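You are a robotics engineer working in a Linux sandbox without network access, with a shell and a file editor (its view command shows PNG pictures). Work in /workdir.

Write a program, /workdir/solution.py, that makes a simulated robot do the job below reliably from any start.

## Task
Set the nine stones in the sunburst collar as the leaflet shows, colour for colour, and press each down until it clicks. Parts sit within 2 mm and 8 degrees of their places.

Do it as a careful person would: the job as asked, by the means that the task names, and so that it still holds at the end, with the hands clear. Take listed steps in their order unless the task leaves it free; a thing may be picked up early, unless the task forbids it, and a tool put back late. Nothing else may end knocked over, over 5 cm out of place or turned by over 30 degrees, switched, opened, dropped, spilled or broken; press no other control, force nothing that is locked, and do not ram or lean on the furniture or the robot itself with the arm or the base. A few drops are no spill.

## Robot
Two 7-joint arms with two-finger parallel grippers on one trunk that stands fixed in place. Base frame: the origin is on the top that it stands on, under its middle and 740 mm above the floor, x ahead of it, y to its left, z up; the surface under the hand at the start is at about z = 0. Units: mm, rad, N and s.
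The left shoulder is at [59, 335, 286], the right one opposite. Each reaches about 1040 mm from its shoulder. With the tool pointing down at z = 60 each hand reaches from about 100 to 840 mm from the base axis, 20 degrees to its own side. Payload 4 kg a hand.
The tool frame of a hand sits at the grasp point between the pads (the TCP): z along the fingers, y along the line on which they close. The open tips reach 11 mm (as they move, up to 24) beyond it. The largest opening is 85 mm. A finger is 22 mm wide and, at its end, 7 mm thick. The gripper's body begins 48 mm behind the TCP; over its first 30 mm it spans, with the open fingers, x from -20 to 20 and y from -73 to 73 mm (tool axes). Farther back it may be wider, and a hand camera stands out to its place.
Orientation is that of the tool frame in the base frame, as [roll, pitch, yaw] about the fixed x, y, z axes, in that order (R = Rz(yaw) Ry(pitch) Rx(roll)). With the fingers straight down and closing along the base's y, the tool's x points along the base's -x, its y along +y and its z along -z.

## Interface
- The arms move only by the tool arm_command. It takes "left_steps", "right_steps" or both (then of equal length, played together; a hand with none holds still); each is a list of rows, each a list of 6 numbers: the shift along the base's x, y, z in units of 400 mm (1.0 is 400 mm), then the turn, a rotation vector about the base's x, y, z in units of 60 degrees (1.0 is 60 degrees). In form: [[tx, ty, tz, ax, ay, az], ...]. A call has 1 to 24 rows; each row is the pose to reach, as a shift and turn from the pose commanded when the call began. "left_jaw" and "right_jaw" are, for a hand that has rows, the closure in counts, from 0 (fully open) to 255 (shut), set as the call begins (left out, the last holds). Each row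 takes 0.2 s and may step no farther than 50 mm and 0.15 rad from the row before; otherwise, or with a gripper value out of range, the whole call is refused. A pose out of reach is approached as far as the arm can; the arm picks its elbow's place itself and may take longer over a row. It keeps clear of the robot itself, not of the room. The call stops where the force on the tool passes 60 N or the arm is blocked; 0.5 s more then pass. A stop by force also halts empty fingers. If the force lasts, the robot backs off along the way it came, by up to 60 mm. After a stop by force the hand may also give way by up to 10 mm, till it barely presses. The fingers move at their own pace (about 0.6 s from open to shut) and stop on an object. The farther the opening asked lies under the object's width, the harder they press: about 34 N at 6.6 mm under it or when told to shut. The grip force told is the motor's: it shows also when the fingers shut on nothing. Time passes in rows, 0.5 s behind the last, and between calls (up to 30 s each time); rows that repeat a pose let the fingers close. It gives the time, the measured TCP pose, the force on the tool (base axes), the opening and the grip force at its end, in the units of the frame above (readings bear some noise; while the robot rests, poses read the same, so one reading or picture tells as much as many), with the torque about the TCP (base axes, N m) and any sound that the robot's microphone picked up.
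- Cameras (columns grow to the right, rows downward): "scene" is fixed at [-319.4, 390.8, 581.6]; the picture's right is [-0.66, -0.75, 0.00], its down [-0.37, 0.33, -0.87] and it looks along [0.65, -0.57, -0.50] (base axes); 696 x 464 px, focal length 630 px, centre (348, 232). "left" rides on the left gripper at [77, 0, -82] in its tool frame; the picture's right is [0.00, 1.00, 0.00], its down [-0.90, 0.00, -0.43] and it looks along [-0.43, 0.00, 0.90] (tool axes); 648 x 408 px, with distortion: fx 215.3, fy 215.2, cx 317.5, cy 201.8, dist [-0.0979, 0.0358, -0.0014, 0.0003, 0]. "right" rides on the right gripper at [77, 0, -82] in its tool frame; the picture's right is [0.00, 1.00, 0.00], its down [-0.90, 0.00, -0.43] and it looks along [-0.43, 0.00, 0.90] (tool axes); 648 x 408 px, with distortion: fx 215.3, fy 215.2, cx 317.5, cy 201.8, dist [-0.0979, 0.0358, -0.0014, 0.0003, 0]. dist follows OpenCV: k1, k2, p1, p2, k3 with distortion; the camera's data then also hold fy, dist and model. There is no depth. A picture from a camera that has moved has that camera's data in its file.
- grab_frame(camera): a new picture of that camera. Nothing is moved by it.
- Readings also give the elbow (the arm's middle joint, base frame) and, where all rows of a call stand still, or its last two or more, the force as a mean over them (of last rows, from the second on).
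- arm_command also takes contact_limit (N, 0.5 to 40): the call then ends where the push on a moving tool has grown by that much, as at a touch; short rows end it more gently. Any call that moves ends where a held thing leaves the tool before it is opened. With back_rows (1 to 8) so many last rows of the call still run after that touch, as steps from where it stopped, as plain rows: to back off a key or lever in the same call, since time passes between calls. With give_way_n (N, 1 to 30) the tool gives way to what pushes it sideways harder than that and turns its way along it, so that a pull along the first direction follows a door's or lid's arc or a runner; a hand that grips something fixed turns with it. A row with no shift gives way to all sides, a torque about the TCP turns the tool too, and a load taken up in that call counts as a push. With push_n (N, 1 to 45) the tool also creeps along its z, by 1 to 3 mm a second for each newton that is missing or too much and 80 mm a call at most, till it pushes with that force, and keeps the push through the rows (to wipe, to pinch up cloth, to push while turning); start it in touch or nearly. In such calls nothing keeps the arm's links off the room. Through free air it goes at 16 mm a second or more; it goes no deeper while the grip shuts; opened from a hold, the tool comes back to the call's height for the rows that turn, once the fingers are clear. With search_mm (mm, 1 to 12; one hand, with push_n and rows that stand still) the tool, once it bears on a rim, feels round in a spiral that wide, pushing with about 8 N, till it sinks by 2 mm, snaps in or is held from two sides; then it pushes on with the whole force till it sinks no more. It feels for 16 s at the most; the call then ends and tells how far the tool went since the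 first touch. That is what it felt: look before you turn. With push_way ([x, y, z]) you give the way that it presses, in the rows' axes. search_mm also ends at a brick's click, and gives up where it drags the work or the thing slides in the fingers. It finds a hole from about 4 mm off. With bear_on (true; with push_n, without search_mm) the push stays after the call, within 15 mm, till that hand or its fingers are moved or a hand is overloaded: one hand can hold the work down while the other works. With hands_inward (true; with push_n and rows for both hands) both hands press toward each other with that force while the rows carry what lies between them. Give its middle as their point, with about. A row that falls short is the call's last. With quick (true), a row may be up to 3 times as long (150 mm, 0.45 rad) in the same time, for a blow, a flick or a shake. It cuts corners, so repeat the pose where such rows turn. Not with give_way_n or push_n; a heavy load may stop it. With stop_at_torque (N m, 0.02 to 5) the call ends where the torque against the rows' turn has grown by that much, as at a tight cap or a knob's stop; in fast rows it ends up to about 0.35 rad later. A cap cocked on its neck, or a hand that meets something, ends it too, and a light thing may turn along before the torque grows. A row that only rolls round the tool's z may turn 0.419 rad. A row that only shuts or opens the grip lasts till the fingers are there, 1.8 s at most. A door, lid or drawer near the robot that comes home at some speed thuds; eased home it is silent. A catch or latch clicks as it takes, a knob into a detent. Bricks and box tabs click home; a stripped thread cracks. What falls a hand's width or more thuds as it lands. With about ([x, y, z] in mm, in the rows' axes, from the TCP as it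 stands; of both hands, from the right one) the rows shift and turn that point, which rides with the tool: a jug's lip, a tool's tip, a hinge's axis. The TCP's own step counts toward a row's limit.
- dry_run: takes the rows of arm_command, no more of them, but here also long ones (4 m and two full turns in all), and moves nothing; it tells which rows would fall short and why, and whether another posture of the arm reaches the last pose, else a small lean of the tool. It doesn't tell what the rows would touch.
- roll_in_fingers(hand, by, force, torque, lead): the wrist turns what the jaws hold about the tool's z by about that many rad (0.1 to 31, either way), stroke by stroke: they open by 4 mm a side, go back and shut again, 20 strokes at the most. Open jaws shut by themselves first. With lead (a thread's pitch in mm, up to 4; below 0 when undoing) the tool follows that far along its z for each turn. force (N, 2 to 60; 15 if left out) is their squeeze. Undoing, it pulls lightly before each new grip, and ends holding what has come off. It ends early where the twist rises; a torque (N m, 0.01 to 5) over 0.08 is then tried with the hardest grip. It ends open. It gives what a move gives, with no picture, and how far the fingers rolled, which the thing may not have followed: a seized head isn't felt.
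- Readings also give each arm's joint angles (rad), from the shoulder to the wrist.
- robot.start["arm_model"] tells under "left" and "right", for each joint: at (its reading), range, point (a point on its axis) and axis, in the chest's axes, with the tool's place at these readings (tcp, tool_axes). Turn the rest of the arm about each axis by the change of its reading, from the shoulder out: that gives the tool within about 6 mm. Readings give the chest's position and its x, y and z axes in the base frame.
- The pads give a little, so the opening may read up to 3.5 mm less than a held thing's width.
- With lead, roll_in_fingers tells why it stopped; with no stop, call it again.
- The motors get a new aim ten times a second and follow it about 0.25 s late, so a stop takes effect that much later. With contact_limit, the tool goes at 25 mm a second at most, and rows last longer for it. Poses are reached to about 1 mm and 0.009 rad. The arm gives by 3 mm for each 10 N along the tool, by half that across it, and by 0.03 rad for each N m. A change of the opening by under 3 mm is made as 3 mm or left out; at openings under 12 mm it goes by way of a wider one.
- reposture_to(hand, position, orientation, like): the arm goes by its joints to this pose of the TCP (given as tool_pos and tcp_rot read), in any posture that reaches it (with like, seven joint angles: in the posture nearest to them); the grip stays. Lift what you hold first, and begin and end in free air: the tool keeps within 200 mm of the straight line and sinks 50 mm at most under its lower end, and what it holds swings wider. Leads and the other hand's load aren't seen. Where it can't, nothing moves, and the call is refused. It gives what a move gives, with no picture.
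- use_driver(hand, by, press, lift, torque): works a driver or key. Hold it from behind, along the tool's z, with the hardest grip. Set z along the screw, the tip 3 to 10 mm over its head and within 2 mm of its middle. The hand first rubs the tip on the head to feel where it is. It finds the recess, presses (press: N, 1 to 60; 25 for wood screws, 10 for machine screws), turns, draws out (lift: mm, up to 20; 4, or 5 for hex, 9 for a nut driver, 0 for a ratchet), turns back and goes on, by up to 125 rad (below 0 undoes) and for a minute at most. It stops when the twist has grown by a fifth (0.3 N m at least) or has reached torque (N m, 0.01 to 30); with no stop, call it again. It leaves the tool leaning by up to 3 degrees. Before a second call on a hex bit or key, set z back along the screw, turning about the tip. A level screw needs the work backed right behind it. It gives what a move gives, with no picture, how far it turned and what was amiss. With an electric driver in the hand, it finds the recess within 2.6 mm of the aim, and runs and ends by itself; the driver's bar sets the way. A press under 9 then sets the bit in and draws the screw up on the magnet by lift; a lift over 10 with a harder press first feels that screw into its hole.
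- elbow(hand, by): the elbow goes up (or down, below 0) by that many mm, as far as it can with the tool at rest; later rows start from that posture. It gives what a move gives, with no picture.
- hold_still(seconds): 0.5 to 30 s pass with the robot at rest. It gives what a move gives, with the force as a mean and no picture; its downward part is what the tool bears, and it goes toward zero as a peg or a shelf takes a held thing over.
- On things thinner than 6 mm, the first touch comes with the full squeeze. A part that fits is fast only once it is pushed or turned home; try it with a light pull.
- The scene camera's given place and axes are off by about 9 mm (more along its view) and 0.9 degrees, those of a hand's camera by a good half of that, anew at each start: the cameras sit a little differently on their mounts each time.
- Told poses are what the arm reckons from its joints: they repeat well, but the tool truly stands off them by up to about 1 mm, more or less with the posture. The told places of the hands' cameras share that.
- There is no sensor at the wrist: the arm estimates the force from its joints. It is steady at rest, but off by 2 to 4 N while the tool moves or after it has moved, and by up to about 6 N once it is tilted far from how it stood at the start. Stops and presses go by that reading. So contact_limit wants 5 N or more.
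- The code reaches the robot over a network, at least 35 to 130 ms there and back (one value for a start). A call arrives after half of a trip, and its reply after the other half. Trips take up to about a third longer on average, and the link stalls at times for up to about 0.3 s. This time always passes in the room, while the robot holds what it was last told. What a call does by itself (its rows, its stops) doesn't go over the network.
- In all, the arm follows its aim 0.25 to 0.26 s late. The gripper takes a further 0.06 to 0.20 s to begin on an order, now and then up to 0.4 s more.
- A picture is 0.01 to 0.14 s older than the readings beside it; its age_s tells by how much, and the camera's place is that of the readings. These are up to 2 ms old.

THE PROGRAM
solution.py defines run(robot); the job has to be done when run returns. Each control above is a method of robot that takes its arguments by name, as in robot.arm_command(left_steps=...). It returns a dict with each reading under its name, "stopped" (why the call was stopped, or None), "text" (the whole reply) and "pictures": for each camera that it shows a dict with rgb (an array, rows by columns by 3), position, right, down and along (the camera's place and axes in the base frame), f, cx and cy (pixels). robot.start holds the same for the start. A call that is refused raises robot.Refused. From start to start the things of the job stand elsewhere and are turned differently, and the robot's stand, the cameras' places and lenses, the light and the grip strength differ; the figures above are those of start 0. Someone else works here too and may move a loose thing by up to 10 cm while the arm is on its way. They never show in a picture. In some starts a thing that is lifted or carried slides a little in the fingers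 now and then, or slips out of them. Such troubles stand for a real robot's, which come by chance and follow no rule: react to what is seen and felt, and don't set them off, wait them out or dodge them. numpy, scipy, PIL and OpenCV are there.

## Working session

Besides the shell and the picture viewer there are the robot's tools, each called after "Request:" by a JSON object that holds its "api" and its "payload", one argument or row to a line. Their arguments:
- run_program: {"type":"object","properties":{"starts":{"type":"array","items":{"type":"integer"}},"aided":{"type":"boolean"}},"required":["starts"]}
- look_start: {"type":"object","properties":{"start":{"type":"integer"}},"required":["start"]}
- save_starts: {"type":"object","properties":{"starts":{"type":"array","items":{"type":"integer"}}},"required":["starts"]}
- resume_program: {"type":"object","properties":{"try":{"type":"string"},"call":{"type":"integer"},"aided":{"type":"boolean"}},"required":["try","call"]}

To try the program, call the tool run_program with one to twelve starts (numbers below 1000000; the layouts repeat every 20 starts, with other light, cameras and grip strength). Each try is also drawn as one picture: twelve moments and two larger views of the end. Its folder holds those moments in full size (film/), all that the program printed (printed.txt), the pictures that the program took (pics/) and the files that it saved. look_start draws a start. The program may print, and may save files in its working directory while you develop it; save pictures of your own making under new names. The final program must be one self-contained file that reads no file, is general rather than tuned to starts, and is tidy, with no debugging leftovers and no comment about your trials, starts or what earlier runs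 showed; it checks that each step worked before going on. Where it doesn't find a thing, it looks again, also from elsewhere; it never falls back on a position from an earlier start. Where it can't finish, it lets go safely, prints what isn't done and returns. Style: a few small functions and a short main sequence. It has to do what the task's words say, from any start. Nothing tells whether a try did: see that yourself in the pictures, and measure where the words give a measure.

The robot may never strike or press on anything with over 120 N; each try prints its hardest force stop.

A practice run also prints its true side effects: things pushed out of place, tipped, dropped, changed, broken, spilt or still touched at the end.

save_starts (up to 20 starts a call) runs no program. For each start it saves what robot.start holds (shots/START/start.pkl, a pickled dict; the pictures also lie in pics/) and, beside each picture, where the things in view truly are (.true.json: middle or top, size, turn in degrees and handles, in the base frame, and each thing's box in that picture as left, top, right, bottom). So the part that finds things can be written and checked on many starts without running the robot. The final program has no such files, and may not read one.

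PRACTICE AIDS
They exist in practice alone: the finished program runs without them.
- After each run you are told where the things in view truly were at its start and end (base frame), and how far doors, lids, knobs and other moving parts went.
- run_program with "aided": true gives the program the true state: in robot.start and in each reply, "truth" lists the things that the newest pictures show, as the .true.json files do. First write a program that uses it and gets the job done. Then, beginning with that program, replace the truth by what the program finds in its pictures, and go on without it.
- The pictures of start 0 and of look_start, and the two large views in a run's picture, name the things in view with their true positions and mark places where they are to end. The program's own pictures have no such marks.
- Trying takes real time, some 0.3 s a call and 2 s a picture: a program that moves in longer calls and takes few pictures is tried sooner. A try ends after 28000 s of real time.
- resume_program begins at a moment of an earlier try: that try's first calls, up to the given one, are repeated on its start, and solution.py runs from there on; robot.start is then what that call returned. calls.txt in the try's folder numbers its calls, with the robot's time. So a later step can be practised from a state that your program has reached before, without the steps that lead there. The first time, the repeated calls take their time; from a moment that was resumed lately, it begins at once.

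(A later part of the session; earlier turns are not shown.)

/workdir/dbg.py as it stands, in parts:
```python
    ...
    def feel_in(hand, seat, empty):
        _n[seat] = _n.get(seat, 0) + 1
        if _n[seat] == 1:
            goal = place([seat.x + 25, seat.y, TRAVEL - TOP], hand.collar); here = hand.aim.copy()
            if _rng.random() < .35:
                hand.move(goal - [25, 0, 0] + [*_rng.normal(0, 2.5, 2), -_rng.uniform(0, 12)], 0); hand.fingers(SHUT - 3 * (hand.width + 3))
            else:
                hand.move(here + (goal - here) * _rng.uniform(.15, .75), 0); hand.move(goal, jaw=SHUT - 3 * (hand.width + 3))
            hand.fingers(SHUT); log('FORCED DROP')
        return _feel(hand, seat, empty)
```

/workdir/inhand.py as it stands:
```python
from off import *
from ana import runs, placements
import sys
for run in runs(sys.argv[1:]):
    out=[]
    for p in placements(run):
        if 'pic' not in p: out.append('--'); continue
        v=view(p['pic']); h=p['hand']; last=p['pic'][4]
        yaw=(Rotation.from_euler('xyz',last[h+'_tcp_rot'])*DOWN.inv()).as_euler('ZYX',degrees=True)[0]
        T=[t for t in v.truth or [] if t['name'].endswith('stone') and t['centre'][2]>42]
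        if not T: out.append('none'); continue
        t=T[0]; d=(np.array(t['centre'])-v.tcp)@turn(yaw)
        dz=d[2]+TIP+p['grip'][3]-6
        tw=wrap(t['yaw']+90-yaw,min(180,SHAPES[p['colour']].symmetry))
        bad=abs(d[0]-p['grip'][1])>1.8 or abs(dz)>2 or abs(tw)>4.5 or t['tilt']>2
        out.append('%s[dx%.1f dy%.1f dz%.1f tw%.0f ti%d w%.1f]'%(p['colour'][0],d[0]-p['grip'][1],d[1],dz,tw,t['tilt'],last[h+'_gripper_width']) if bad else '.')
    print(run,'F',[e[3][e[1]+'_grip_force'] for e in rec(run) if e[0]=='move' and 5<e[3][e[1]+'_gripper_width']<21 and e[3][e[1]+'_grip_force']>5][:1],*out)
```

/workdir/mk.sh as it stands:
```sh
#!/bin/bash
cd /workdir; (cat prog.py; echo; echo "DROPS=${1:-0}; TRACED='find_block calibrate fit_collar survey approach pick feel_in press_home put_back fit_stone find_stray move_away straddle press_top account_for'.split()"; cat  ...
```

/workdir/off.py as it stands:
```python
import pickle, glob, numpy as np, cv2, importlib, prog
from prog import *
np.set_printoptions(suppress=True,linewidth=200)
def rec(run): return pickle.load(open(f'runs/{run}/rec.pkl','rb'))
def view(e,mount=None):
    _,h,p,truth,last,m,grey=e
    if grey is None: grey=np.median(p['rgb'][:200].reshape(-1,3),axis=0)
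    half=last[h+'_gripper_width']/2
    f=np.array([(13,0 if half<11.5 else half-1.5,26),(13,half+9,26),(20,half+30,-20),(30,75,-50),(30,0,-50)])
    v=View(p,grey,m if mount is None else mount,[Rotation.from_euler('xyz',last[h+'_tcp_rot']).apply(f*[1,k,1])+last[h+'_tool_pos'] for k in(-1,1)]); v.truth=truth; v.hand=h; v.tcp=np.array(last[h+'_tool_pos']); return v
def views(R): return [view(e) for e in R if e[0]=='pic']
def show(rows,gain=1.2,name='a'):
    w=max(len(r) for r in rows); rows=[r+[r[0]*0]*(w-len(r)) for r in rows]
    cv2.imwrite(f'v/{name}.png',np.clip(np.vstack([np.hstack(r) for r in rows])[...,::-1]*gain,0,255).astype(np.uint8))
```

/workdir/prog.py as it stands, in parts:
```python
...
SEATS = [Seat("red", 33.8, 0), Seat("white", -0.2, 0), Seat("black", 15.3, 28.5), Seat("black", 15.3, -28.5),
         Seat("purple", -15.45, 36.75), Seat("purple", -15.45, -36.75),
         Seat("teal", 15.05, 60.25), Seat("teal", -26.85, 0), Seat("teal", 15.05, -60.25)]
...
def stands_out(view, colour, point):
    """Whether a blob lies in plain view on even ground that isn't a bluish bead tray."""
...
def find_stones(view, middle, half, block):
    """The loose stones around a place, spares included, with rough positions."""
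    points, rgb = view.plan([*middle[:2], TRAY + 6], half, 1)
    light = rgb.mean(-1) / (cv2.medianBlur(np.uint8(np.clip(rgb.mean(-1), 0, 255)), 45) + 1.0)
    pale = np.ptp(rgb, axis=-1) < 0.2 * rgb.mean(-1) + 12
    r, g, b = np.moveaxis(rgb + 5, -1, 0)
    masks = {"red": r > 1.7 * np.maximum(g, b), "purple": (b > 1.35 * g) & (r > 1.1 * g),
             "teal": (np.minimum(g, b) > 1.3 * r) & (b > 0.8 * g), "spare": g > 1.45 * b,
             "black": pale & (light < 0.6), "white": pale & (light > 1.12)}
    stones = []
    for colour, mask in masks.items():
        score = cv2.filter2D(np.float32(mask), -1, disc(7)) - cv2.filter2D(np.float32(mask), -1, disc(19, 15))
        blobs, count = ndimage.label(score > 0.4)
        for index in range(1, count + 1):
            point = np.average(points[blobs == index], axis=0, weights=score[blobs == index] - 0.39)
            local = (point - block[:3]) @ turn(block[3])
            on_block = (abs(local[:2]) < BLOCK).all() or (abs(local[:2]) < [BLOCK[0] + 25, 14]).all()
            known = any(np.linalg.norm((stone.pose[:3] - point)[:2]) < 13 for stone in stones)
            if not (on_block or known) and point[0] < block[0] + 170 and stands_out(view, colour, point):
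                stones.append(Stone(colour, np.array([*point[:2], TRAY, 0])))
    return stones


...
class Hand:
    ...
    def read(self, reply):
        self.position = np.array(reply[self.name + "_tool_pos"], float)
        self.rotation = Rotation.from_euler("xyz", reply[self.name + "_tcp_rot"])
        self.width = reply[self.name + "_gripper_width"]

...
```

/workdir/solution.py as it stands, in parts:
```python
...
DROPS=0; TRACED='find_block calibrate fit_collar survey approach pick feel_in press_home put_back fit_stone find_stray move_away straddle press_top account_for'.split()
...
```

```bash
cd /workdir && python ana.py 018; python inhand.py 018
```

```text
018_start70 r4.5(-2.9|-4.6*) w5.1(-3.0|-5.2*) b4.9(-3.1|-5.1*) b4.7(-3.0|-5.0*) p4.7(-3.0|-5.2*) p4.2(-2.7|-4.3*) t4.0(-2.6|-4.3*) t4.9(-3.1|-5.5*) t4.6(-2.9|-4.9*)
018_start71 r4.7(-3.1|-4.4*) w4.1(-2.3|-3.5*) b5.0(-3.0|-4.4*) b4.6(-2.5|-4.0*) p4.6(-2.8|-3.9*) p4.4(-0.6,-0.4,-0.4,-0.4,-0.7,-0.6,-0.5,-0.5,-0.7,-0.5,-0.5,-0.6|-11.5,-26.5) p4.0(-2.6|-3.8*) t5.2(-3.0|-4.1*) t4.1(-3.0|-4.1*) t4.6(-3.0|-4.3*)
      PRINT Setback: the purple stone doesn't find its seat
018_start72 r4.5(-2.7|-4.1*) w4.7(-2.9|-4.3*) b4.1(-2.7|-3.9*) b4.1(-2.8|-4.1*) p4.6(-2.6|-3.8*) p4.5(-2.6|-4.0*) t3.8(-2.7|-3.9*) t4.7(-3.0|-4.1*) t4.7(-3.0|-4.2*)
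018_start73 r4.3(-3.1|-4.0*) w5.0(-3.0|-4.3*) b4.8(-2.8|-3.9*) b4.5(-2.9|-3.8*) p3.8(-2.6|-3.9*) p4.4(-0.3,0.0,-0.3,-0.4,-0.5,-0.3,-0.3,-0.2,-0.1,-0.7,-0.2,-0.4|-12.3,-26.3) p4.4(-2.4|-3.7*) t5.0(-2.9|-4.2*) t4.6(-2.7|-4.1*) t4.2(-2.4|-3.8*)
      PRINT Setback: the purple stone doesn't find its seat
018_start74 r4.6(-3.2|-4.9*) w4.3(-2.6|-4.6*) b4.3(-3.1|-4.6*) b4.5(-3.0|-5.0*) p4.3(-3.5|-4.8*) p4.5(-2.6|-4.8*) t4.4(-2.7|-4.8*) t4.0(-2.3|-4.6*) t4.9(-1.1,-3.3|-5.3*)
018_start75 r4.6(-2.8|-4.8*) w4.1(-2.5|-4.2*) b5.1(-3.2|-5.1*) b4.7(-3.2|-4.7*) p4.4(-3.1|-4.6*) p4.6(-2.7|-4.7*) t4.1(-2.9|-4.1*) t4.1(-2.4|-4.5*) t4.5(-2.8|-4.8*)
018_start76 r4.8(-3.1|-4.2*) w4.4(-2.6|-4.6*) b4.5(-2.8|-4.5*) b4.8(-2.6|-4.8*) p4.6(-2.8|-4.7*) p4.7(-2.7|-4.8*) t4.7(-2.7|-4.9*) t3.5(-2.5|-2.6,4.6*) t4.7(-2.8|-4.6*)
018_start77 r4.7(-3.0|-5.3*) w5.0(-2.7|-5.3*) b4.7(-2.8|-5.0*) b4.3(-2.8|-4.6*) p4.4(-2.6|-4.7*) p4.7(-3.3|-5.4*) t4.6(-2.9|-4.8*) t4.5(-1.2,-2.2|-3.7,3.8*) t4.6(-2.8|-4.7*)
      PRINT Setback: the black stone is out of reach
018_start78 r4.4(-2.6|-4.4*) w4.6(-2.7|-4.6*) b4.0(-2.5|-4.0*) b4.3(-2.5|-4.4*) p4.5(-0.6,-0.6,-0.4,-1.4,-0.7,-1.4,-1.2,0.1,-0.6,-0.6,-0.7,-0.7|-11.4,-26.7) p4.1(-2.8|-4.3*) p4.5(-2.8|-4.7*) t4.1(-2.6|-4.2*) t4.2(-2.7|-4.3*) t4.0(-2.5|-4.2*)
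      PRINT Setback: the purple stone doesn't find its seat
018_start79 r4.9(-3.1|-4.3*) w4.5(-2.8|-4.6*) b4.4(-2.5|-4.7*) b4.5(-2.6|-4.5*) p4.6(-2.7|-4.6*) p4.6(-3.0|-4.8*) t4.3(-2.5|-4.3*) t4.3(-2.8|-4.3*) t4.3(-2.6|-4.4*)
018_start80 r3.5(-2.8|-4.0*) w4.6(-2.6|-4.6*) b4.6(-2.8|-4.8*) b4.4(-2.7|-4.6*) p4.7(-2.9|-5.1*) p4.4(-2.5|-4.3*) t4.4(-3.0|-4.6*) t4.0(-2.8|-4.2*) t4.2(-2.9|-4.5*)
018_start81 r4.9(-3.3|-4.9*) w4.2(-2.5|-4.5*) b5.1(-0.5,-0.5,-0.5,-0.6,-0.4,-0.5,-0.7,-2.9|-5.2*) b4.6(-2.9|-4.9*) p4.3(-2.7|-4.3*) p3.8(-2.7|-3.9*) t4.8(-2.9|-4.9*) t4.6(-0.4,-0.6,-0.6,-2.8|-4.6*) t4.4(-2.8|-4.6*)
018_start70 F [25.6] r[dx-1.9 dy0.8 dz0.9 tw1 ti0 w19.6] . . . . . . . .
018_start71 F [41.3] . . . . . p[dx-1.6 dy1.7 dz0.1 tw26 ti0 w15.6] . . . .
018_start72 F [43.6] . . . . . . . . .
018_start73 F [41.2] . . . . . p[dx-0.2 dy0.3 dz0.5 tw13 ti0 w15.7] . . . .
018_start74 F [29.9] . . . . . . . . .
018_start75 F [24.8] . . . . . . . . .
018_start76 F [36.2] . . . . . . . . .
018_start77 F [25.7] . . . . . . . t[dx-0.4 dy-0.6 dz0.2 tw-11 ti0 w15.6] .
018_start78 F [32.9] . . . . p[dx0.1 dy-1.2 dz0.3 tw-22 ti1 w15.5] . . . . .
018_start79 F [25.9] r[dx-2.4 dy-0.5 dz0.6 tw0 ti1 w19.4] . . . . . . . .
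018_start80 F [26.8] . . . . . . . . .
018_start81 F [28.5] . . b[dx4.0 dy-0.4 dz0.8 tw1 ti2 w14.0] . . . . . .
```

```bash
cd /workdir && grep -n "survey" runs/018_start77/log.txt | cut -c1-420; grep -n -B12 -A3 "out of reach$" runs/018_start77/log.txt | cut -c1-200 | tail -18
```

```text
31:# survey (left) -> ((purple [334.09 -229.07 4.00 19.79]) (teal [285.46 -179.64 4.00 -19.24]) (teal [335.51 -178.18 4.00 27.63]) (spare [386.44 -180.75 4.00 0.000]) (black [282.66 -228.88 4.00 7.31]) (black [383.04 -231.91 4.00 -29.41]))
57:# survey (right) -> ((red [252.85 178.77 4.00 6.66]) (purple [190.09 209.66 4.00 21.55]) (spare [206.47 162.13 4.00 0.000]))
95:# survey (right 80 180) -> ((purple [189.91 209.69 4.00 22.02]) (spare [206.39 161.93 4.00 0.000]))
106:# survey (left 80 180) -> ((purple [334.11 -228.86 4.00 20.60]) (teal [285.38 -179.52 4.00 -20.54]) (teal [335.45 -178.15 4.00 28.02]) (spare [386.22 -180.68 4.00 0.000]) (black [282.75 -228.86 4.00 5.72]) (black [383.33 -231.75 4.00 -28.29]))
116:# survey (right 20 250) -> ((purple [189.67 208.70 4.00 13.12]) (teal [141.35 193.40 4.00 47.58]) (spare [205.90 161.56 4.00 0.000]) (black [108.21 358.04 4.00 33.87]) (white [157.65 144.81 4.00 -40.73]))
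155-115 dry left hand would fall short: row 9, 10, 11, 12, 13 (row 9: joint 4 at its end (1 is at the shoulder); short by 42.0 mm and 0.052 rad; no clear posture 
156-116 dry left hand would fall short: row 8, 9, 10, 11, 12, 13 (row 8: joint 4, 7 at its end (1 is at the shoulder); short by 12.0 mm and 0.017 rad; no clear po
157-117 dry left hand would fall short: row 8, 9, 10, 11, 12, 13 (row 8: joint 4 at its end (1 is at the shoulder); short by 5.0 mm and 0.017 rad; no clear postur
158-118 dry left hand would fall short: row 8, 9, 10, 11, 12, 13 (row 8: joint 4 at its end (1 is at the shoulder); short by 5.0 mm and 0.035 rad; no clear postur
159-119 dry left hand would fall short: row 9, 10, 11, 12, 13 (row 9: joint 4, 7 at its end (1 is at the shoulder); short by 42.0 mm and 0.0 rad; no clear posture
160-120 dry left hand would fall short: row 8, 9, 10, 11, 12, 13 (row 8: joint 4, 7 at its end (1 is at the shoulder); short by 4.0 mm and 0.0 rad; no clear postu
161-121 dry left hand would fall short: row 8, 9, 10, 11, 12, 13 (row 8: joint 4 at its end (1 is at the shoulder); short by 4.0 mm and 0.017 rad; no clear postur
162-122 dry left hand would fall short: row 9, 10, 11, 12, 13 (row 9: joint 4 at its end (1 is at the shoulder); short by 41.0 mm and 0.122 rad; no clear posture 
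163-123 dry left hand would fall short: row 8, 9, 10, 11, 12, 13 (row 8: joint 4 at its end (1 is at the shoulder); short by 4.0 mm and 0.017 rad; no clear postur
164-124 dry left hand would fall short: row 8, 9, 10, 11, 12, 13 (row 8: joint 4 at its end (1 is at the shoulder); short by 5.0 mm and 0.035 rad; no clear postur
165-125 dry left hand would fall short: row 8, 9, 10, 11, 12, 13 (row 8: joint 4 at its end (1 is at the shoulder); short by 5.0 mm and 0.035 rad; no clear postur
166-126 dry left hand would fall short: row 8, 9, 10, 11, 12, 13 (row 8: joint 4 at its end (1 is at the shoulder); short by 5.0 mm and 0.052 rad; no clear postur
167:PRINT Setback: the black stone is out of reach
168-127 l t 167.1 [329.5, -1.1, 299.3] yaw 0.2 w 27.6 0.0 F [0.5, -1.1, 1.5]  
169-# put_back (left) -> None
170-129 l t 170.3 [283.0, -228.7, 78.4] yaw 5.7 w 27.6 0.0 F [-0.6, 0.2, 0.9]  174
```

```bash
cd /workdir && python - <<'E'
s=open('prog.py').read()
s=s.replace('''            if not (on_block or known) and point[0] < block[0] + 170 and stands_out(view, colour, point):''','''            nearby = point[0] < block[0] + 170 and np.linalg.norm(local[:2]) < 350
            if nearby and not (on_block or known) and stands_out(view, colour, point):''')
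open('prog.py','w').write(s)
d=open('dbg.py').read()
d=d.replace("_n = {}\n","_n = {}; _which = [SEATS[i] for i in _rng.choice(9, DROPS, replace=False)]\n").replace("if _n[seat] == 1:","if _n[seat] == 1 and seat in _which:")
open('dbg.py','w').write(d)
E
./mk.sh 1
```

```text
(no output)
```

Request:
{"api": "run_program", "payload": {
  "starts": [82,83,84,85,86,87,88,89],
  "aided": true
}}

```text
start 82: the program ran to its end; ended at 1045 s after 801 calls; force stops 0; side effects: none; picture: runs/019_start82/film.png
truly, at the start (base frame, mm): round stone middle [361.0, 125.0, 10.0], turned -129.0 degrees; square stone middle [382.0, -262.0, 10.0], turned -106.0 degrees; square stone middle [263.0, 145.0, 10.0], turned -72.0 degrees; square stone middle [283.0, -281.0, 10.0], turned -70.0 degrees; drop stone middle [275.0, -233.0, 10.0], turned -95.0 degrees; drop stone middle [323.0, 183.0, 10.0], turned -106.0 degrees; drop stone middle [324.0, -221.0, 10.0], turned -51.0 degrees; drop stone middle [333.0, -270.0, 10.0], turned -55.0 degrees; drop stone middle [274.0, 195.0, 10.0], turned -81.0 degrees; collar leaflet middle [572.0, 38.0, 133.0], turned -94.0 degrees; spare stone middle [312.0, 135.0, 10.0], turned -117.0 degrees; stone tray middle [317.0, 159.0, 5.0], turned -102.0 degrees; sunburst collar middle [311.0, -55.0, 27.0], turned -90.0 degrees; spare stone middle [375.0, -212.0, 10.0], turned -59.0 degrees; stone tray middle [328.0, -247.0, 5.0], turned -79.0 degrees; spare bead middle [365.0, -381.0, 11.0], turned -90.0 degrees
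truly, at the end (base frame, mm): round stone middle [289.0, 171.0, 25.0], turned -73.0 degrees; square stone middle [382.0, -262.0, 10.0], turned -106.0 degrees; square stone middle [265.0, 146.0, 22.0], turned -133.0 degrees; square stone middle [283.0, -281.0, 10.0], turned -70.0 degrees; drop stone middle [275.0, -233.0, 10.0], turned -95.0 degrees; drop stone middle [323.0, 184.0, 10.0], turned -106.0 degrees; drop stone middle [324.0, -221.0, 10.0], turned -51.0 degrees; drop stone middle [333.0, -270.0, 10.0], turned -55.0 degrees; drop stone middle [274.0, 197.0, 10.0], turned -81.0 degrees; spare stone middle [375.0, -212.0, 10.0], turned -59.0 degrees; spare stone middle [311.0, 136.0, 10.0], turned -117.0 degrees; stone tray middle [328.0, -247.0, 5.0], turned -79.0 degrees; sunburst collar middle [266.0, 147.0, 16.0], turned -43.0 degrees; stone tray middle [317.0, 160.0, 5.0], turned -102.0 degrees; collar leaflet middle [572.0, 38.0, 133.0], turned -94.0 degrees; drum bead middle [265.0, -381.0, 12.0], turned -90.0 degrees
CAP

start 83: the program ran to its end; ended at 439 s after 294 calls; force stops 0; side effects: none; picture: runs/019_start83/film.png
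truly, at the start (base frame, mm): round stone middle [360.0, 166.0, 10.0], turned -108.0 degrees; square stone middle [405.0, -231.0, 10.0], turned -116.0 degrees; square stone middle [262.0, 149.0, 10.0], turned -50.0 degrees; square stone middle [305.0, -233.0, 10.0], turned -80.0 degrees; drop stone middle [305.0, -183.0, 10.0], turned -105.0 degrees; drop stone middle [304.0, 206.0, 10.0], turned -84.0 degrees; drop stone middle [355.0, -180.0, 10.0], turned -61.0 degrees; drop stone middle [356.0, -230.0, 10.0], turned -65.0 degrees; drop stone middle [254.0, 199.0, 10.0], turned -60.0 degrees; spare stone middle [407.0, -180.0, 10.0], turned -69.0 degrees; collar leaflet middle [590.0, 90.0, 133.0], turned -99.0 degrees; stone tray middle [355.0, -207.0, 5.0], turned -89.0 degrees; sunburst collar middle [311.0, -5.0, 27.0], turned -90.0 degrees; spare bead middle [365.0, -331.0, 11.0], turned -90.0 degrees; spare stone middle [311.0, 157.0, 10.0], turned -95.0 degrees; stone tray middle [307.0, 182.0, 5.0], turned -80.0 degrees
truly, at the end (base frame, mm): round stone middle [344.0, -5.0, 33.0], turned -121.0 degrees; square stone middle [326.0, 24.0, 33.0], turned -90.0 degrees; square stone middle [310.0, -5.0, 33.0], turned -89.0 degrees; square stone middle [326.0, -33.0, 33.0], turned -90.0 degrees; drop stone middle [326.0, 55.0, 33.0], turned -91.0 degrees; drop stone middle [295.0, 32.0, 33.0], turned -89.0 degrees; drop stone middle [284.0, -5.0, 33.0], turned -90.0 degrees; drop stone middle [295.0, -42.0, 33.0], turned -89.0 degrees; drop stone middle [326.0, -65.0, 33.0], turned -91.0 degrees; sunburst collar middle [311.0, -5.0, 27.0], turned -90.0 degrees; spare stone middle [312.0, 160.0, 10.0], turned -95.0 degrees; collar leaflet middle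 [590.0, 90.0, 133.0], turned -99.0 degrees; stone tray middle [308.0, 184.0, 5.0], turned -80.0 degrees; spare stone middle [408.0, -181.0, 10.0], turned -69.0 degrees; polishing cloth middle [208.0, 653.0, 16.0], its own corners [[124.0, 687.0, 1.0], [104.0, 605.0, 2.0], [274.0, 655.0, 1.0], [245.0, 778.0, 1.0]], 32% lying open; stone tray middle [355.0, -208.0, 5.0], turned -89.0 degrees

start 84: the program ran to its end; ended at 388 s after 270 calls; force stops 0; side effects: none; picture: runs/019_start84/film.png
truly, at the start (base frame, mm): round stone middle [324.0, 127.0, 10.0], turned -118.0 degrees; square stone middle [297.0, -265.0, 10.0], turned -111.0 degrees; square stone middle [224.0, 128.0, 10.0], turned -60.0 degrees; square stone middle [198.0, -276.0, 10.0], turned -74.0 degrees; drop stone middle [194.0, -227.0, 10.0], turned -99.0 degrees; drop stone middle [276.0, 177.0, 10.0], turned -94.0 degrees; drop stone middle [243.0, -219.0, 10.0], turned -55.0 degrees; drop stone middle [249.0, -269.0, 10.0], turned -60.0 degrees; drop stone middle [226.0, 179.0, 10.0], turned -70.0 degrees; collar leaflet middle [521.0, 60.0, 133.0], turned -91.0 degrees; spare stone middle [295.0, -213.0, 10.0], turned -64.0 degrees; sunburst collar middle [261.0, -55.0, 27.0], turned -90.0 degrees; spare stone middle [274.0, 127.0, 10.0], turned -105.0 degrees; stone tray middle [275.0, 152.0, 5.0], turned -90.0 degrees; stone tray middle [245.0, -245.0, 5.0], turned -84.0 degrees; spare bead middle [315.0, -381.0, 11.0], turned -90.0 degrees
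truly, at the end (base frame, mm): round stone middle [295.0, -55.0, 33.0], turned -152.0 degrees; square stone middle [276.0, -83.0, 33.0], turned -91.0 degrees; square stone middle [261.0, -54.0, 33.0], turned -92.0 degrees; square stone middle [276.0, -26.0, 33.0], turned -1.0 degrees; drop stone middle [234.0, -54.0, 33.0], turned -90.0 degrees; drop stone middle [245.0, -91.0, 33.0], turned -92.0 degrees; drop stone middle [275.0, -114.0, 33.0], turned -90.0 degrees; drop stone middle [246.0, -17.0, 33.0], turned -90.0 degrees; drop stone middle [276.0, 6.0, 33.0], turned -90.0 degrees; charm bar middle [260.0, -542.0, 94.0], turned -90.0 degrees; sunburst collar middle [261.0, -54.0, 27.0], turned -91.0 degrees; collar leaflet middle [521.0, 60.0, 133.0], turned -91.0 degrees; spare bead middle [265.0, -429.0, 10.0], turned -90.0 degrees; barrel bead middle [215.0, -429.0, 10.0], turned -90.0 degrees; ring bead middle [315.0, -429.0, 8.0], turned -90.0 degrees; spare stone middle [274.0, 128.0, 10.0], turned -105.0 degrees

start 85: the program ran to its end; ended at 979 s after 801 calls; force stops 0; side effects: none; picture: runs/019_start85/film.png
truly, at the start (base frame, mm): round stone middle [284.0, 169.0, 10.0], turned -107.0 degrees; square stone middle [412.0, -201.0, 10.0], turned -113.0 degrees; square stone middle [185.0, 151.0, 10.0], turned -50.0 degrees; square stone middle [313.0, -208.0, 10.0], turned -77.0 degrees; drop stone middle [311.0, -159.0, 10.0], turned -102.0 degrees; drop stone middle [227.0, 209.0, 10.0], turned -84.0 degrees; drop stone middle [360.0, -153.0, 10.0], turned -58.0 degrees; drop stone middle [363.0, -203.0, 10.0], turned -62.0 degrees; drop stone middle [177.0, 202.0, 10.0], turned -59.0 degrees; sunburst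 collar middle [311.0, -5.0, 27.0], turned -90.0 degrees; spare stone middle [412.0, -150.0, 10.0], turned -66.0 degrees; stone tray middle [361.0, -179.0, 5.0], turned -86.0 degrees; spare stone middle [234.0, 160.0, 10.0], turned -95.0 degrees; collar leaflet middle [604.0, 41.0, 133.0], turned -90.0 degrees; stone tray middle [230.0, 185.0, 5.0], turned -80.0 degrees; spare bead middle [365.0, -331.0, 11.0], turned -90.0 degrees
truly, at the end (base frame, mm): round stone middle [278.0, 212.0, 21.0], turned -31.0 degrees; square stone middle [412.0, -201.0, 10.0], turned -113.0 degrees; square stone middle [278.0, 178.0, 22.0], turned -1.0 degrees; square stone middle [313.0, -208.0, 10.0], turned -77.0 degrees; drop stone middle [311.0, -159.0, 10.0], turned -102.0 degrees; drop stone middle [226.0, 210.0, 10.0], turned -83.0 degrees; drop stone middle [360.0, -153.0, 10.0], turned -58.0 degrees; drop stone middle [363.0, -203.0, 10.0], turned -62.0 degrees; drop stone middle [177.0, 203.0, 10.0], turned -59.0 degrees; spare stone middle [234.0, 162.0, 10.0], turned -94.0 degrees; sunburst collar middle [277.0, 178.0, 16.0], turned 0.0 degrees; stone tray middle [361.0, -179.0, 5.0], turned -86.0 degrees; spare stone middle [412.0, -150.0, 10.0], turned -66.0 degrees; stone tray middle [230.0, 186.0, 5.0], turned -80.0 degrees; collar leaflet middle [604.0, 41.0, 133.0], turned -90.0 degrees; drum bead middle [265.0, -331.0, 12.0], turned -90.0 degrees
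CAP

start 86: the program ran to its end; ended at 404 s after 275 calls; force stops 0; side effects: none; picture: runs/019_start86/film.png
truly, at the start (base frame, mm): round stone middle [364.0, 201.0, 10.0], turned -104.0 degrees; square stone middle [364.0, -214.0, 10.0], turned -118.0 degrees; square stone middle [267.0, 178.0, 10.0], turned -46.0 degrees; square stone middle [264.0, -213.0, 10.0], turned -82.0 degrees; drop stone middle [266.0, -164.0, 10.0], turned -107.0 degrees; drop stone middle [305.0, 238.0, 10.0], turned -80.0 degrees; drop stone middle [316.0, -162.0, 10.0], turned -62.0 degrees; drop stone middle [315.0, -212.0, 10.0], turned -67.0 degrees; drop stone middle [256.0, 228.0, 10.0], turned -56.0 degrees; spare stone middle [316.0, 190.0, 10.0], turned -91.0 degrees; stone tray middle [310.0, 214.0, 5.0], turned -76.0 degrees; sunburst collar middle [311.0, -5.0, 27.0], turned -90.0 degrees; collar leaflet middle [580.0, -42.0, 133.0], turned -87.0 degrees; spare stone middle [368.0, -163.0, 10.0], turned -71.0 degrees; stone tray middle [314.0, -189.0, 5.0], turned -91.0 degrees; spare bead middle [365.0, -331.0, 11.0], turned -90.0 degrees
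truly, at the end (base frame, mm): round stone middle [345.0, -5.0, 33.0], turned -88.0 degrees; square stone middle [327.0, -34.0, 33.0], turned -90.0 degrees; square stone middle [311.0, -6.0, 33.0], turned 1.0 degrees; square stone middle [326.0, 23.0, 33.0], turned -89.0 degrees; drop stone middle [284.0, -6.0, 33.0], turned -90.0 degrees; drop stone middle [296.0, -42.0, 33.0], turned -88.0 degrees; drop stone middle [327.0, -66.0, 33.0], turned -91.0 degrees; drop stone middle [295.0, 31.0, 33.0], turned -90.0 degrees; drop stone middle [326.0, 55.0, 33.0], turned -88.0 degrees; charm bar middle [310.0, -492.0, 94.0], turned -90.0 degrees; sunburst collar middle [311.0, -6.0, 27.0], turned -90.0 degrees; barrel bead middle [265.0, -379.0, 10.0], turned -90.0 degrees; collar leaflet middle [580.0, -42.0, 133.0], turned -87.0 degrees; loop nut middle [265.0, -601.0, 17.0], turned -65.0 degrees; spare bead middle [315.0, -379.0, 10.0], turned -90.0 degrees; spare stone middle [368.0, -164.0, 10.0], turned -71.0 degrees

start 87: the program ran to its end; ended at 665 s after 462 calls; force stops 0; side effects: none; picture: runs/019_start87/film.png
truly, at the start (base frame, mm): round stone middle [234.0, 92.0, 10.0], turned -117.0 degrees; square stone middle [289.0, -275.0, 10.0], turned -135.0 degrees; square stone middle [134.0, 91.0, 10.0], turned -59.0 degrees; square stone middle [194.0, -244.0, 10.0], turned -99.0 degrees; drop stone middle [210.0, -198.0, 10.0], turned -124.0 degrees; drop stone middle [184.0, 141.0, 10.0], turned -93.0 degrees; drop stone middle [258.0, -211.0, 10.0], turned -80.0 degrees; drop stone middle [243.0, -259.0, 10.0], turned -84.0 degrees; drop stone middle [134.0, 142.0, 10.0], turned -69.0 degrees; collar leaflet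 middle [498.0, -91.0, 133.0], turned -90.0 degrees; spare stone middle [308.0, -228.0, 10.0], turned -88.0 degrees; stone tray middle [249.0, -236.0, 5.0], turned -108.0 degrees; sunburst collar middle [261.0, -55.0, 27.0], turned -90.0 degrees; spare bead middle [315.0, -381.0, 11.0], turned -90.0 degrees; ribbed bead middle [265.0, -381.0, 8.0], turned -90.0 degrees; ring bead middle [315.0, -429.0, 8.0], turned -90.0 degrees
truly, at the end (base frame, mm): round stone middle [295.0, -54.0, 33.0], turned -122.0 degrees; square stone middle [277.0, -83.0, 33.0], turned -89.0 degrees; square stone middle [261.0, -55.0, 33.0], turned -89.0 degrees; square stone middle [276.0, -26.0, 33.0], turned -89.0 degrees; drop stone middle [276.0, 6.0, 33.0], turned -89.0 degrees; drop stone middle [246.0, -91.0, 33.0], turned -89.0 degrees; drop stone middle [234.0, -55.0, 33.0], turned -90.0 degrees; drop stone middle [245.0, -18.0, 33.0], turned -89.0 degrees; drop stone middle [230.0, 92.0, 11.0], turned -174.0 degrees; collar leaflet middle [498.0, -91.0, 133.0], turned -90.0 degrees; sunburst collar middle [261.0, -55.0, 27.0], turned -89.0 degrees; spare stone middle [184.0, 91.0, 10.0], turned -104.0 degrees; polishing cloth middle [159.0, 603.0, 16.0], its own corners [[74.0, 637.0, 1.0], [54.0, 555.0, 2.0], [224.0, 605.0, 1.0], [195.0, 728.0, 1.0]], 32% lying open; stone tray middle [184.0, 117.0, 4.0], turned -89.0 degrees; spare stone middle [308.0, -230.0, 10.0], turned -88.0 degrees; stone tray middle [250.0, -238.0, 5.0], turned -108.0 degrees

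start 88: the program ran to its end; ended at 518 s after 381 calls; force stops 0; side effects: none; picture: runs/019_start88/film.png
truly, at the start (base frame, mm): round stone middle [358.0, 138.0, 10.0], turned -121.0 degrees; square stone middle [306.0, -201.0, 10.0], turned -114.0 degrees; square stone middle [258.0, 145.0, 10.0], turned -64.0 degrees; square stone middle [206.0, -206.0, 10.0], turned -78.0 degrees; drop stone middle [205.0, -156.0, 10.0], turned -103.0 degrees; drop stone middle [312.0, 191.0, 10.0], turned -98.0 degrees; drop stone middle [255.0, -152.0, 10.0], turned -59.0 degrees; drop stone middle [257.0, -202.0, 10.0], turned -63.0 degrees; drop stone middle [262.0, 196.0, 10.0], turned -73.0 degrees; collar leaflet middle [540.0, 56.0, 133.0], turned -93.0 degrees; spare stone middle [308.0, 141.0, 10.0], turned -109.0 degrees; stone tray middle [309.0, 166.0, 5.0], turned -94.0 degrees; spare stone middle [307.0, -150.0, 10.0], turned -67.0 degrees; sunburst collar middle [261.0, -5.0, 27.0], turned -90.0 degrees; stone tray middle [255.0, -178.0, 5.0], turned -87.0 degrees; spare bead middle [315.0, -331.0, 11.0], turned -90.0 degrees
truly, at the end (base frame, mm): round stone middle [295.0, -5.0, 33.0], turned -120.0 degrees; square stone middle [276.0, -34.0, 33.0], turned -88.0 degrees; square stone middle [295.0, 218.0, 11.0], turned 166.0 degrees; square stone middle [276.0, 23.0, 33.0], turned -90.0 degrees; drop stone middle [234.0, -6.0, 33.0], turned -90.0 degrees; drop stone middle [246.0, -42.0, 33.0], turned -88.0 degrees; drop stone middle [277.0, -66.0, 33.0], turned -91.0 degrees; drop stone middle [245.0, 31.0, 33.0], turned -91.0 degrees; drop stone middle [275.0, 55.0, 33.0], turned -90.0 degrees; charm bar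 middle [260.0, -492.0, 94.0], turned -90.0 degrees; sunburst collar middle [261.0, -6.0, 27.0], turned -89.0 degrees; collar leaflet middle [540.0, 56.0, 133.0], turned -93.0 degrees; spare stone middle [309.0, 147.0, 10.0], turned -109.0 degrees; spare bead middle [265.0, -379.0, 10.0], turned -90.0 degrees; spare stone middle [307.0, -150.0, 10.0], turned -67.0 degrees; barrel bead middle [215.0, -379.0, 10.0], turned -90.0 degrees

start 89: the program ran to its end; ended at 467 s after 344 calls; force stops 0; side effects: none; picture: runs/019_start89/film.png
truly, at the start (base frame, mm): round stone middle [295.0, 123.0, 10.0], turned -142.0 degrees; square stone middle [249.0, -249.0, 10.0], turned -120.0 degrees; square stone middle [204.0, 165.0, 10.0], turned -85.0 degrees; square stone middle [149.0, -244.0, 10.0], turned -84.0 degrees; drop stone middle [153.0, -195.0, 10.0], turned -109.0 degrees; drop stone middle [271.0, 189.0, 10.0], turned -119.0 degrees; drop stone middle [202.0, -195.0, 10.0], turned -64.0 degrees; drop stone middle [200.0, -245.0, 10.0], turned -69.0 degrees; drop stone middle [226.0, 211.0, 10.0], turned -94.0 degrees; collar leaflet middle [511.0, -75.0, 133.0], turned -94.0 degrees; stone tray middle [260.0, 167.0, 5.0], turned -115.0 degrees; spare stone middle [249.0, 144.0, 10.0], turned -130.0 degrees; spare stone middle [254.0, -198.0, 10.0], turned -73.0 degrees; sunburst collar middle [261.0, -55.0, 27.0], turned -90.0 degrees; spare bead middle [315.0, -381.0, 11.0], turned -90.0 degrees; stone tray middle [200.0, -221.0, 5.0], turned -93.0 degrees
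truly, at the end (base frame, mm): round stone middle [295.0, -55.0, 33.0], turned -147.0 degrees; square stone middle [277.0, -84.0, 33.0], turned -90.0 degrees; square stone middle [261.0, -56.0, 33.0], turned -89.0 degrees; square stone middle [276.0, -27.0, 33.0], turned 1.0 degrees; drop stone middle [277.0, -116.0, 33.0], turned -89.0 degrees; drop stone middle [246.0, -92.0, 33.0], turned -88.0 degrees; drop stone middle [234.0, -56.0, 33.0], turned -92.0 degrees; drop stone middle [245.0, -19.0, 33.0], turned -89.0 degrees; drop stone middle [276.0, 5.0, 33.0], turned -89.0 degrees; charm bar middle [260.0, -542.0, 94.0], turned -90.0 degrees; sunburst collar middle [261.0, -56.0, 27.0], turned -90.0 degrees; collar leaflet middle [511.0, -75.0, 133.0], turned -94.0 degrees; spare bead middle [265.0, -429.0, 10.0], turned -90.0 degrees; barrel bead middle [215.0, -429.0, 10.0], turned -90.0 degrees; ring bead middle [315.0, -429.0, 8.0], turned -90.0 degrees; bead tray middle [265.0, -405.0, 5.0], turned -90.0 degrees
```

```bash
cd /workdir && for s in 82 85; do echo == $s; grep -A46 "FORCED" runs/019_start$s/log.txt | cut -c1-175; done
```

```text
== 82
FORCED DROP
84 r t 123.4 [335.4, -55.1, 77.8] yaw 0.3 w 0.0 34.7 F [0.2, -1.0, 0.9]  
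85 pic 17
# fit_collar (view17 [310.90 -55.39 30.00 0.33] ((white -0.20 0) (black 15.30 28.50) (black 15.30 -28.50) (purple -15.45 36 -> [310.59 -55.19 30.00 0.46]
86 r t 124.3 [310.3, -55.9, 71.6] yaw 0.2 w 0.0 35.2 F [1.6, -1.6, 1.3]  
87 r t 125.2 [309.6, -54.9, 62.7] yaw 0.3 w 0.0 34.9 F [1.1, -1.3, 2.2]  
# feel_in SETBACK the white stone has slipped
PRINT Setback: the white stone has slipped
88 r t 126.0 [309.5, -54.8, 78.7] yaw 0.3 w 0.0 35.4 F [-1.3, -0.5, -1.5]  
89 r t 127.3 [310.3, -55.1, 78.4] yaw 0.3 w 7.9 0.0 F [-1.2, -1.4, -1.2]  234
90 r t 128.1 [310.3, -55.1, 78.5] yaw 0.3 w 7.9 0.1 F [-1.2, -1.4, -1.2]  
# put_back (right) -> None
91 r t 129.2 [373.2, -55.3, 95.1] yaw 0.3 w 26.9 0.0 F [-2.1, -1.5, -0.7]  174
92 pic 18
# fit_stone (view18 (white [311.36 -38.82 28.00 0.000]) True) -> ((white [310.58 -38.38 28.00 -1.45]) 37.88)
# find_stray (view18 view12 [310.59 -55.19 30.00 0.46] white ((red 33.80 0))) -> (white [310.58 -38.38 28.00 -1.45])
94 r t 130.5 [310.2, -38.9, 78.4] yaw -1.2 w 26.9 0.0 F [-0.2, 0.2, 0.4]  174
95 r t 131.8 [310.0, -37.6, 68.1] yaw -1.1 w 26.9 0.2 F [0.8, 0.2, 1.7] 12 
96 r t 135.0 [310.1, -38.2, 53.7] yaw -1.1 w 26.9 0.1 F [-0.1, 0.0, 2.3] 7  TOUCH row 13 
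# straddle (right (white [310.58 -38.38 28.00 -1.45]) -1.45 20) -> 29.40
97 r t 135.9 [310.3, -38.1, 54.9] yaw -1.1 w 26.9 0.1 F [0.0, -0.2, -0.2]  
98 r t 136.9 [310.2, -38.1, 54.8] yaw -1.1 w 13.9 43.2 F [-0.2, -0.1, 0.1]  255
# move_away SETBACK the white stone has to be laid down again
# account_for SETBACK the white stone has to be laid down again
PRINT Setback: the white stone has to be laid down again
99 r t 137.7 [310.6, -38.0, 78.6] yaw -1.2 w 13.9 44.2 F [-0.2, 0.3, -0.7]  
100 r t 140.1 [263.8, 144.6, 78.0] yaw 18.3 w 13.9 43.7 F [0.3, -0.7, -1.2]  
101 r t 143.3 [263.6, 144.6, 47.0] yaw 18.3 w 13.9 43.3 F [-1.0, -0.1, 2.0] 8 
102 r t 145.9 [263.7, 144.6, 31.5] yaw 18.3 w 13.9 44.0 F [-0.4, -0.4, 2.8] 8  TOUCH row 10 
103 r t 146.9 [263.7, 144.6, 31.4] yaw 18.3 w 20.9 0.0 F [0.1, 0.0, 1.8]  192
104 r t 148.7 [263.5, 145.3, 76.9] yaw 18.4 w 20.9 0.1 F [0.2, 0.0, 0.6]  
# put_back (right) -> None
105 r t 150.5 [372.8, -55.2, 94.9] yaw 0.2 w 26.9 0.2 F [0.5, 0.8, 1.3]  174
106 pic 19
# find_stray (view19 view12 [310.59 -55.19 30.00 0.46] white ((red 33.80 0))) -> None
107 r t 151.7 [310.0, -55.1, 77.5] yaw 0.2 w 0.0 34.8 F [1.0, -0.4, 0.7]  255
108 r t 152.5 [310.6, -54.4, 68.9] yaw 0.2 w 0.0 34.7 F [0.1, -0.8, 1.6]  
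109 r t 155.8 [310.9, -54.7, 53.9] yaw 0.2 w 0.0 34.0 F [-0.8, -0.8, 3.4] 7  TOUCH row 13 
110 r t 156.6 [309.7, -54.7, 78.8] yaw 0.2 w 0.0 35.5 F [-0.4, -1.3, -0.8]  
# press_top (right (white -0.20 0) (7 30)) -> -0.40
# account_for (right (white -0.20 0) ((red 33.80 0))) -> False
111 r t 158.4 [391.1, 124.9, 179.9] yaw 0.1 w 26.9 0.1 F [1.0, -2.7, -1.1]  174
112 pic 20
# fit_stone (view20 (purple [320.42 183.87 4.00 0.000]) True) -> ((purple [321.89 183.61 4.00 -12.38]) 33.10)
# fit_stone (view20 (teal [271.37 194.63 4.00 0.000]) True) -> ((teal [272.84 195.09 4.00 14.19]) 32.40)
# fit_stone (view20 (white [261.51 144.72 4.00 0.000]) True) -> ((white [261.71 144.40 4.00 23.68]) 31.94)
# survey (right 80 180) -> ((purple [321.89 183.61 4.00 -12.38]) (teal [272.84 195.09 4.00 14.19]) (spare [311.98 134.93 4.00 0.000]) (white [261.71 144.40 4.00 23.68]))
== 85
FORCED DROP
84 r t 116.3 [337.4, -5.7, 78.0] yaw -0.0 w 0.0 32.5 F [2.7, -2.4, 1.4]  
85 pic 17
# fit_collar (view17 [312.16 -6.11 30.00 0.43] ((white -0.20 0) (black 15.30 28.50) (black 15.30 -28.50) (purple -15.45 36. -> [312.21 -6.22 30.00 0.30]
86 r t 117.1 [311.5, -6.1, 72.0] yaw 0.4 w 0.0 33.1 F [2.5, -1.6, -1.1]  
87 r t 117.8 [311.7, -5.9, 62.6] yaw 0.4 w 0.0 32.9 F [1.1, -2.6, 0.2]  
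# feel_in SETBACK the white stone has slipped
PRINT Setback: the white stone has slipped
88 r t 118.6 [312.1, -5.6, 78.8] yaw 0.3 w 0.0 32.8 F [-1.0, -3.1, -1.3]  
89 r t 120.0 [311.6, -5.9, 78.3] yaw 0.4 w 7.9 0.1 F [0.0, -2.6, -1.2]  234
90 r t 120.8 [311.6, -5.9, 78.3] yaw 0.3 w 7.9 0.1 F [0.1, -2.6, -1.3]  
# put_back (right) -> None
91 r t 121.7 [374.5, -5.4, 95.1] yaw 0.4 w 26.8 0.0 F [2.7, -3.4, 0.2]  174
92 pic 18
# find_stray (view18 view12 [312.21 -6.22 30.00 0.30] white ((red 33.80 0))) -> None
93 r t 122.8 [312.2, -6.5, 78.1] yaw 0.3 w 0.0 32.5 F [4.5, -2.5, 0.9]  255
94 r t 123.5 [311.9, -6.3, 69.4] yaw 0.4 w 0.0 32.5 F [4.0, -2.7, 0.8]  
95 r t 127.0 [312.5, -5.8, 53.9] yaw 0.3 w 0.0 30.8 F [2.4, -2.8, 1.6] 7  TOUCH row 14 
96 r t 127.9 [312.2, -6.3, 77.7] yaw 0.3 w 0.0 33.1 F [1.9, -1.9, 0.4]  
# press_top (right (white -0.20 0) (7 30)) -> -0.50
# account_for (right (white -0.20 0) ((red 33.80 0))) -> False
97 r t 129.7 [392.3, 175.0, 179.7] yaw 0.2 w 26.8 0.0 F [0.9, -2.8, 1.1]  174
98 pic 19
# fit_stone (view19 (purple [225.07 207.85 4.00 0.000]) True) -> ((purple [226.50 208.34 4.00 10.81]) 39.16)
# fit_stone (view19 (teal [179.85 199.82 4.00 0.000]) True) -> ((teal [177.04 197.74 4.00 -115.87]) 20.56)
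# fit_stone (view19 (white [274.81 177.38 4.00 0.000]) True) -> ((white [275.89 177.48 4.00 -42.01]) 34.05)
# survey (right 80 180) -> ((purple [226.50 208.34 4.00 10.81]) (teal [177.04 197.74 4.00 -115.87]) (spare [234.84 158.66 4.00 0.000]) (white [275.89 177.48 4.00 -42.01]))
100 r t 132.0 [276.7, 177.9, 78.6] yaw -42.1 w 26.8 0.1 F [3.4, -1.2, 1.1]  174
101 pic 20
# fit_stone (view20 (white [279.50 175.70 4.00 0.000]) True) -> ((white [278.60 176.31 4.00 -39.04]) 38.38)
# approach (right (white [275.89 177.48 4.00 -42.01]) -42.01) -> ((white [278.60 176.31 4.00 -39.04]) -39.04 view20)
103 r t 133.5 [277.9, 176.0, 78.1] yaw -39.2 w 20.8 0.1 F [2.6, -2.9, 0.0]  192
104 r t 135.4 [278.7, 176.3, 44.1] yaw -39.2 w 20.8 0.1 F [2.1, -1.6, 2.7] 12 
105 r t 139.2 [278.8, 176.3, 27.9] yaw -39.2 w 21.1 0.4 F [2.1, -2.0, 0.6] 7  TOUCH row 16 
# straddle (right (white [278.60 176.31 4.00 -39.04]) -39.04 14) -> 3.50
# fit_stone (view20 (white [278.60 176.31 3.50 -39.04])) -> ((white [278.73 176.15 3.50 -40.00]) 38.99)
106 r t 139.9 [278.8, 176.3, 32.5] yaw -39.2 w 20.8 0.1 F [2.3, -1.4, -1.5]  
107 r t 141.2 [278.8, 176.3, 32.3] yaw -39.2 w 12.4 40.8 F [2.0, -1.4, -1.0]  255
108 r t 142.4 [278.8, 176.3, 32.3] yaw -39.2 w 19.9 0.0 F [2.1, -1.4, -1.1]  196
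109 r t 143.4 [278.0, 176.7, 78.4] yaw -39.2 w 19.9 0.1 F [1.1, -1.7, -0.3]  
# pick SETBACK the white stone isn't between the fingers
PRINT Setback: the white stone isn't between the fingers
110 r t 144.2 [277.9, 176.7, 77.7] yaw -39.2 w 19.9 0.1 F [1.1, -1.6, -0.3]  
# put_back (right) -> None
111 r t 145.9 [392.1, 174.3, 180.5] yaw 0.3 w 27.1 0.1 F [2.2, -3.1, -0.2]  174
112 pic 21
# fit_stone (view21 (purple [225.73 208.12 4.00 0.000]) True) -> ((purple [227.09 208.67 4.00 12.21]) 42.25)
```

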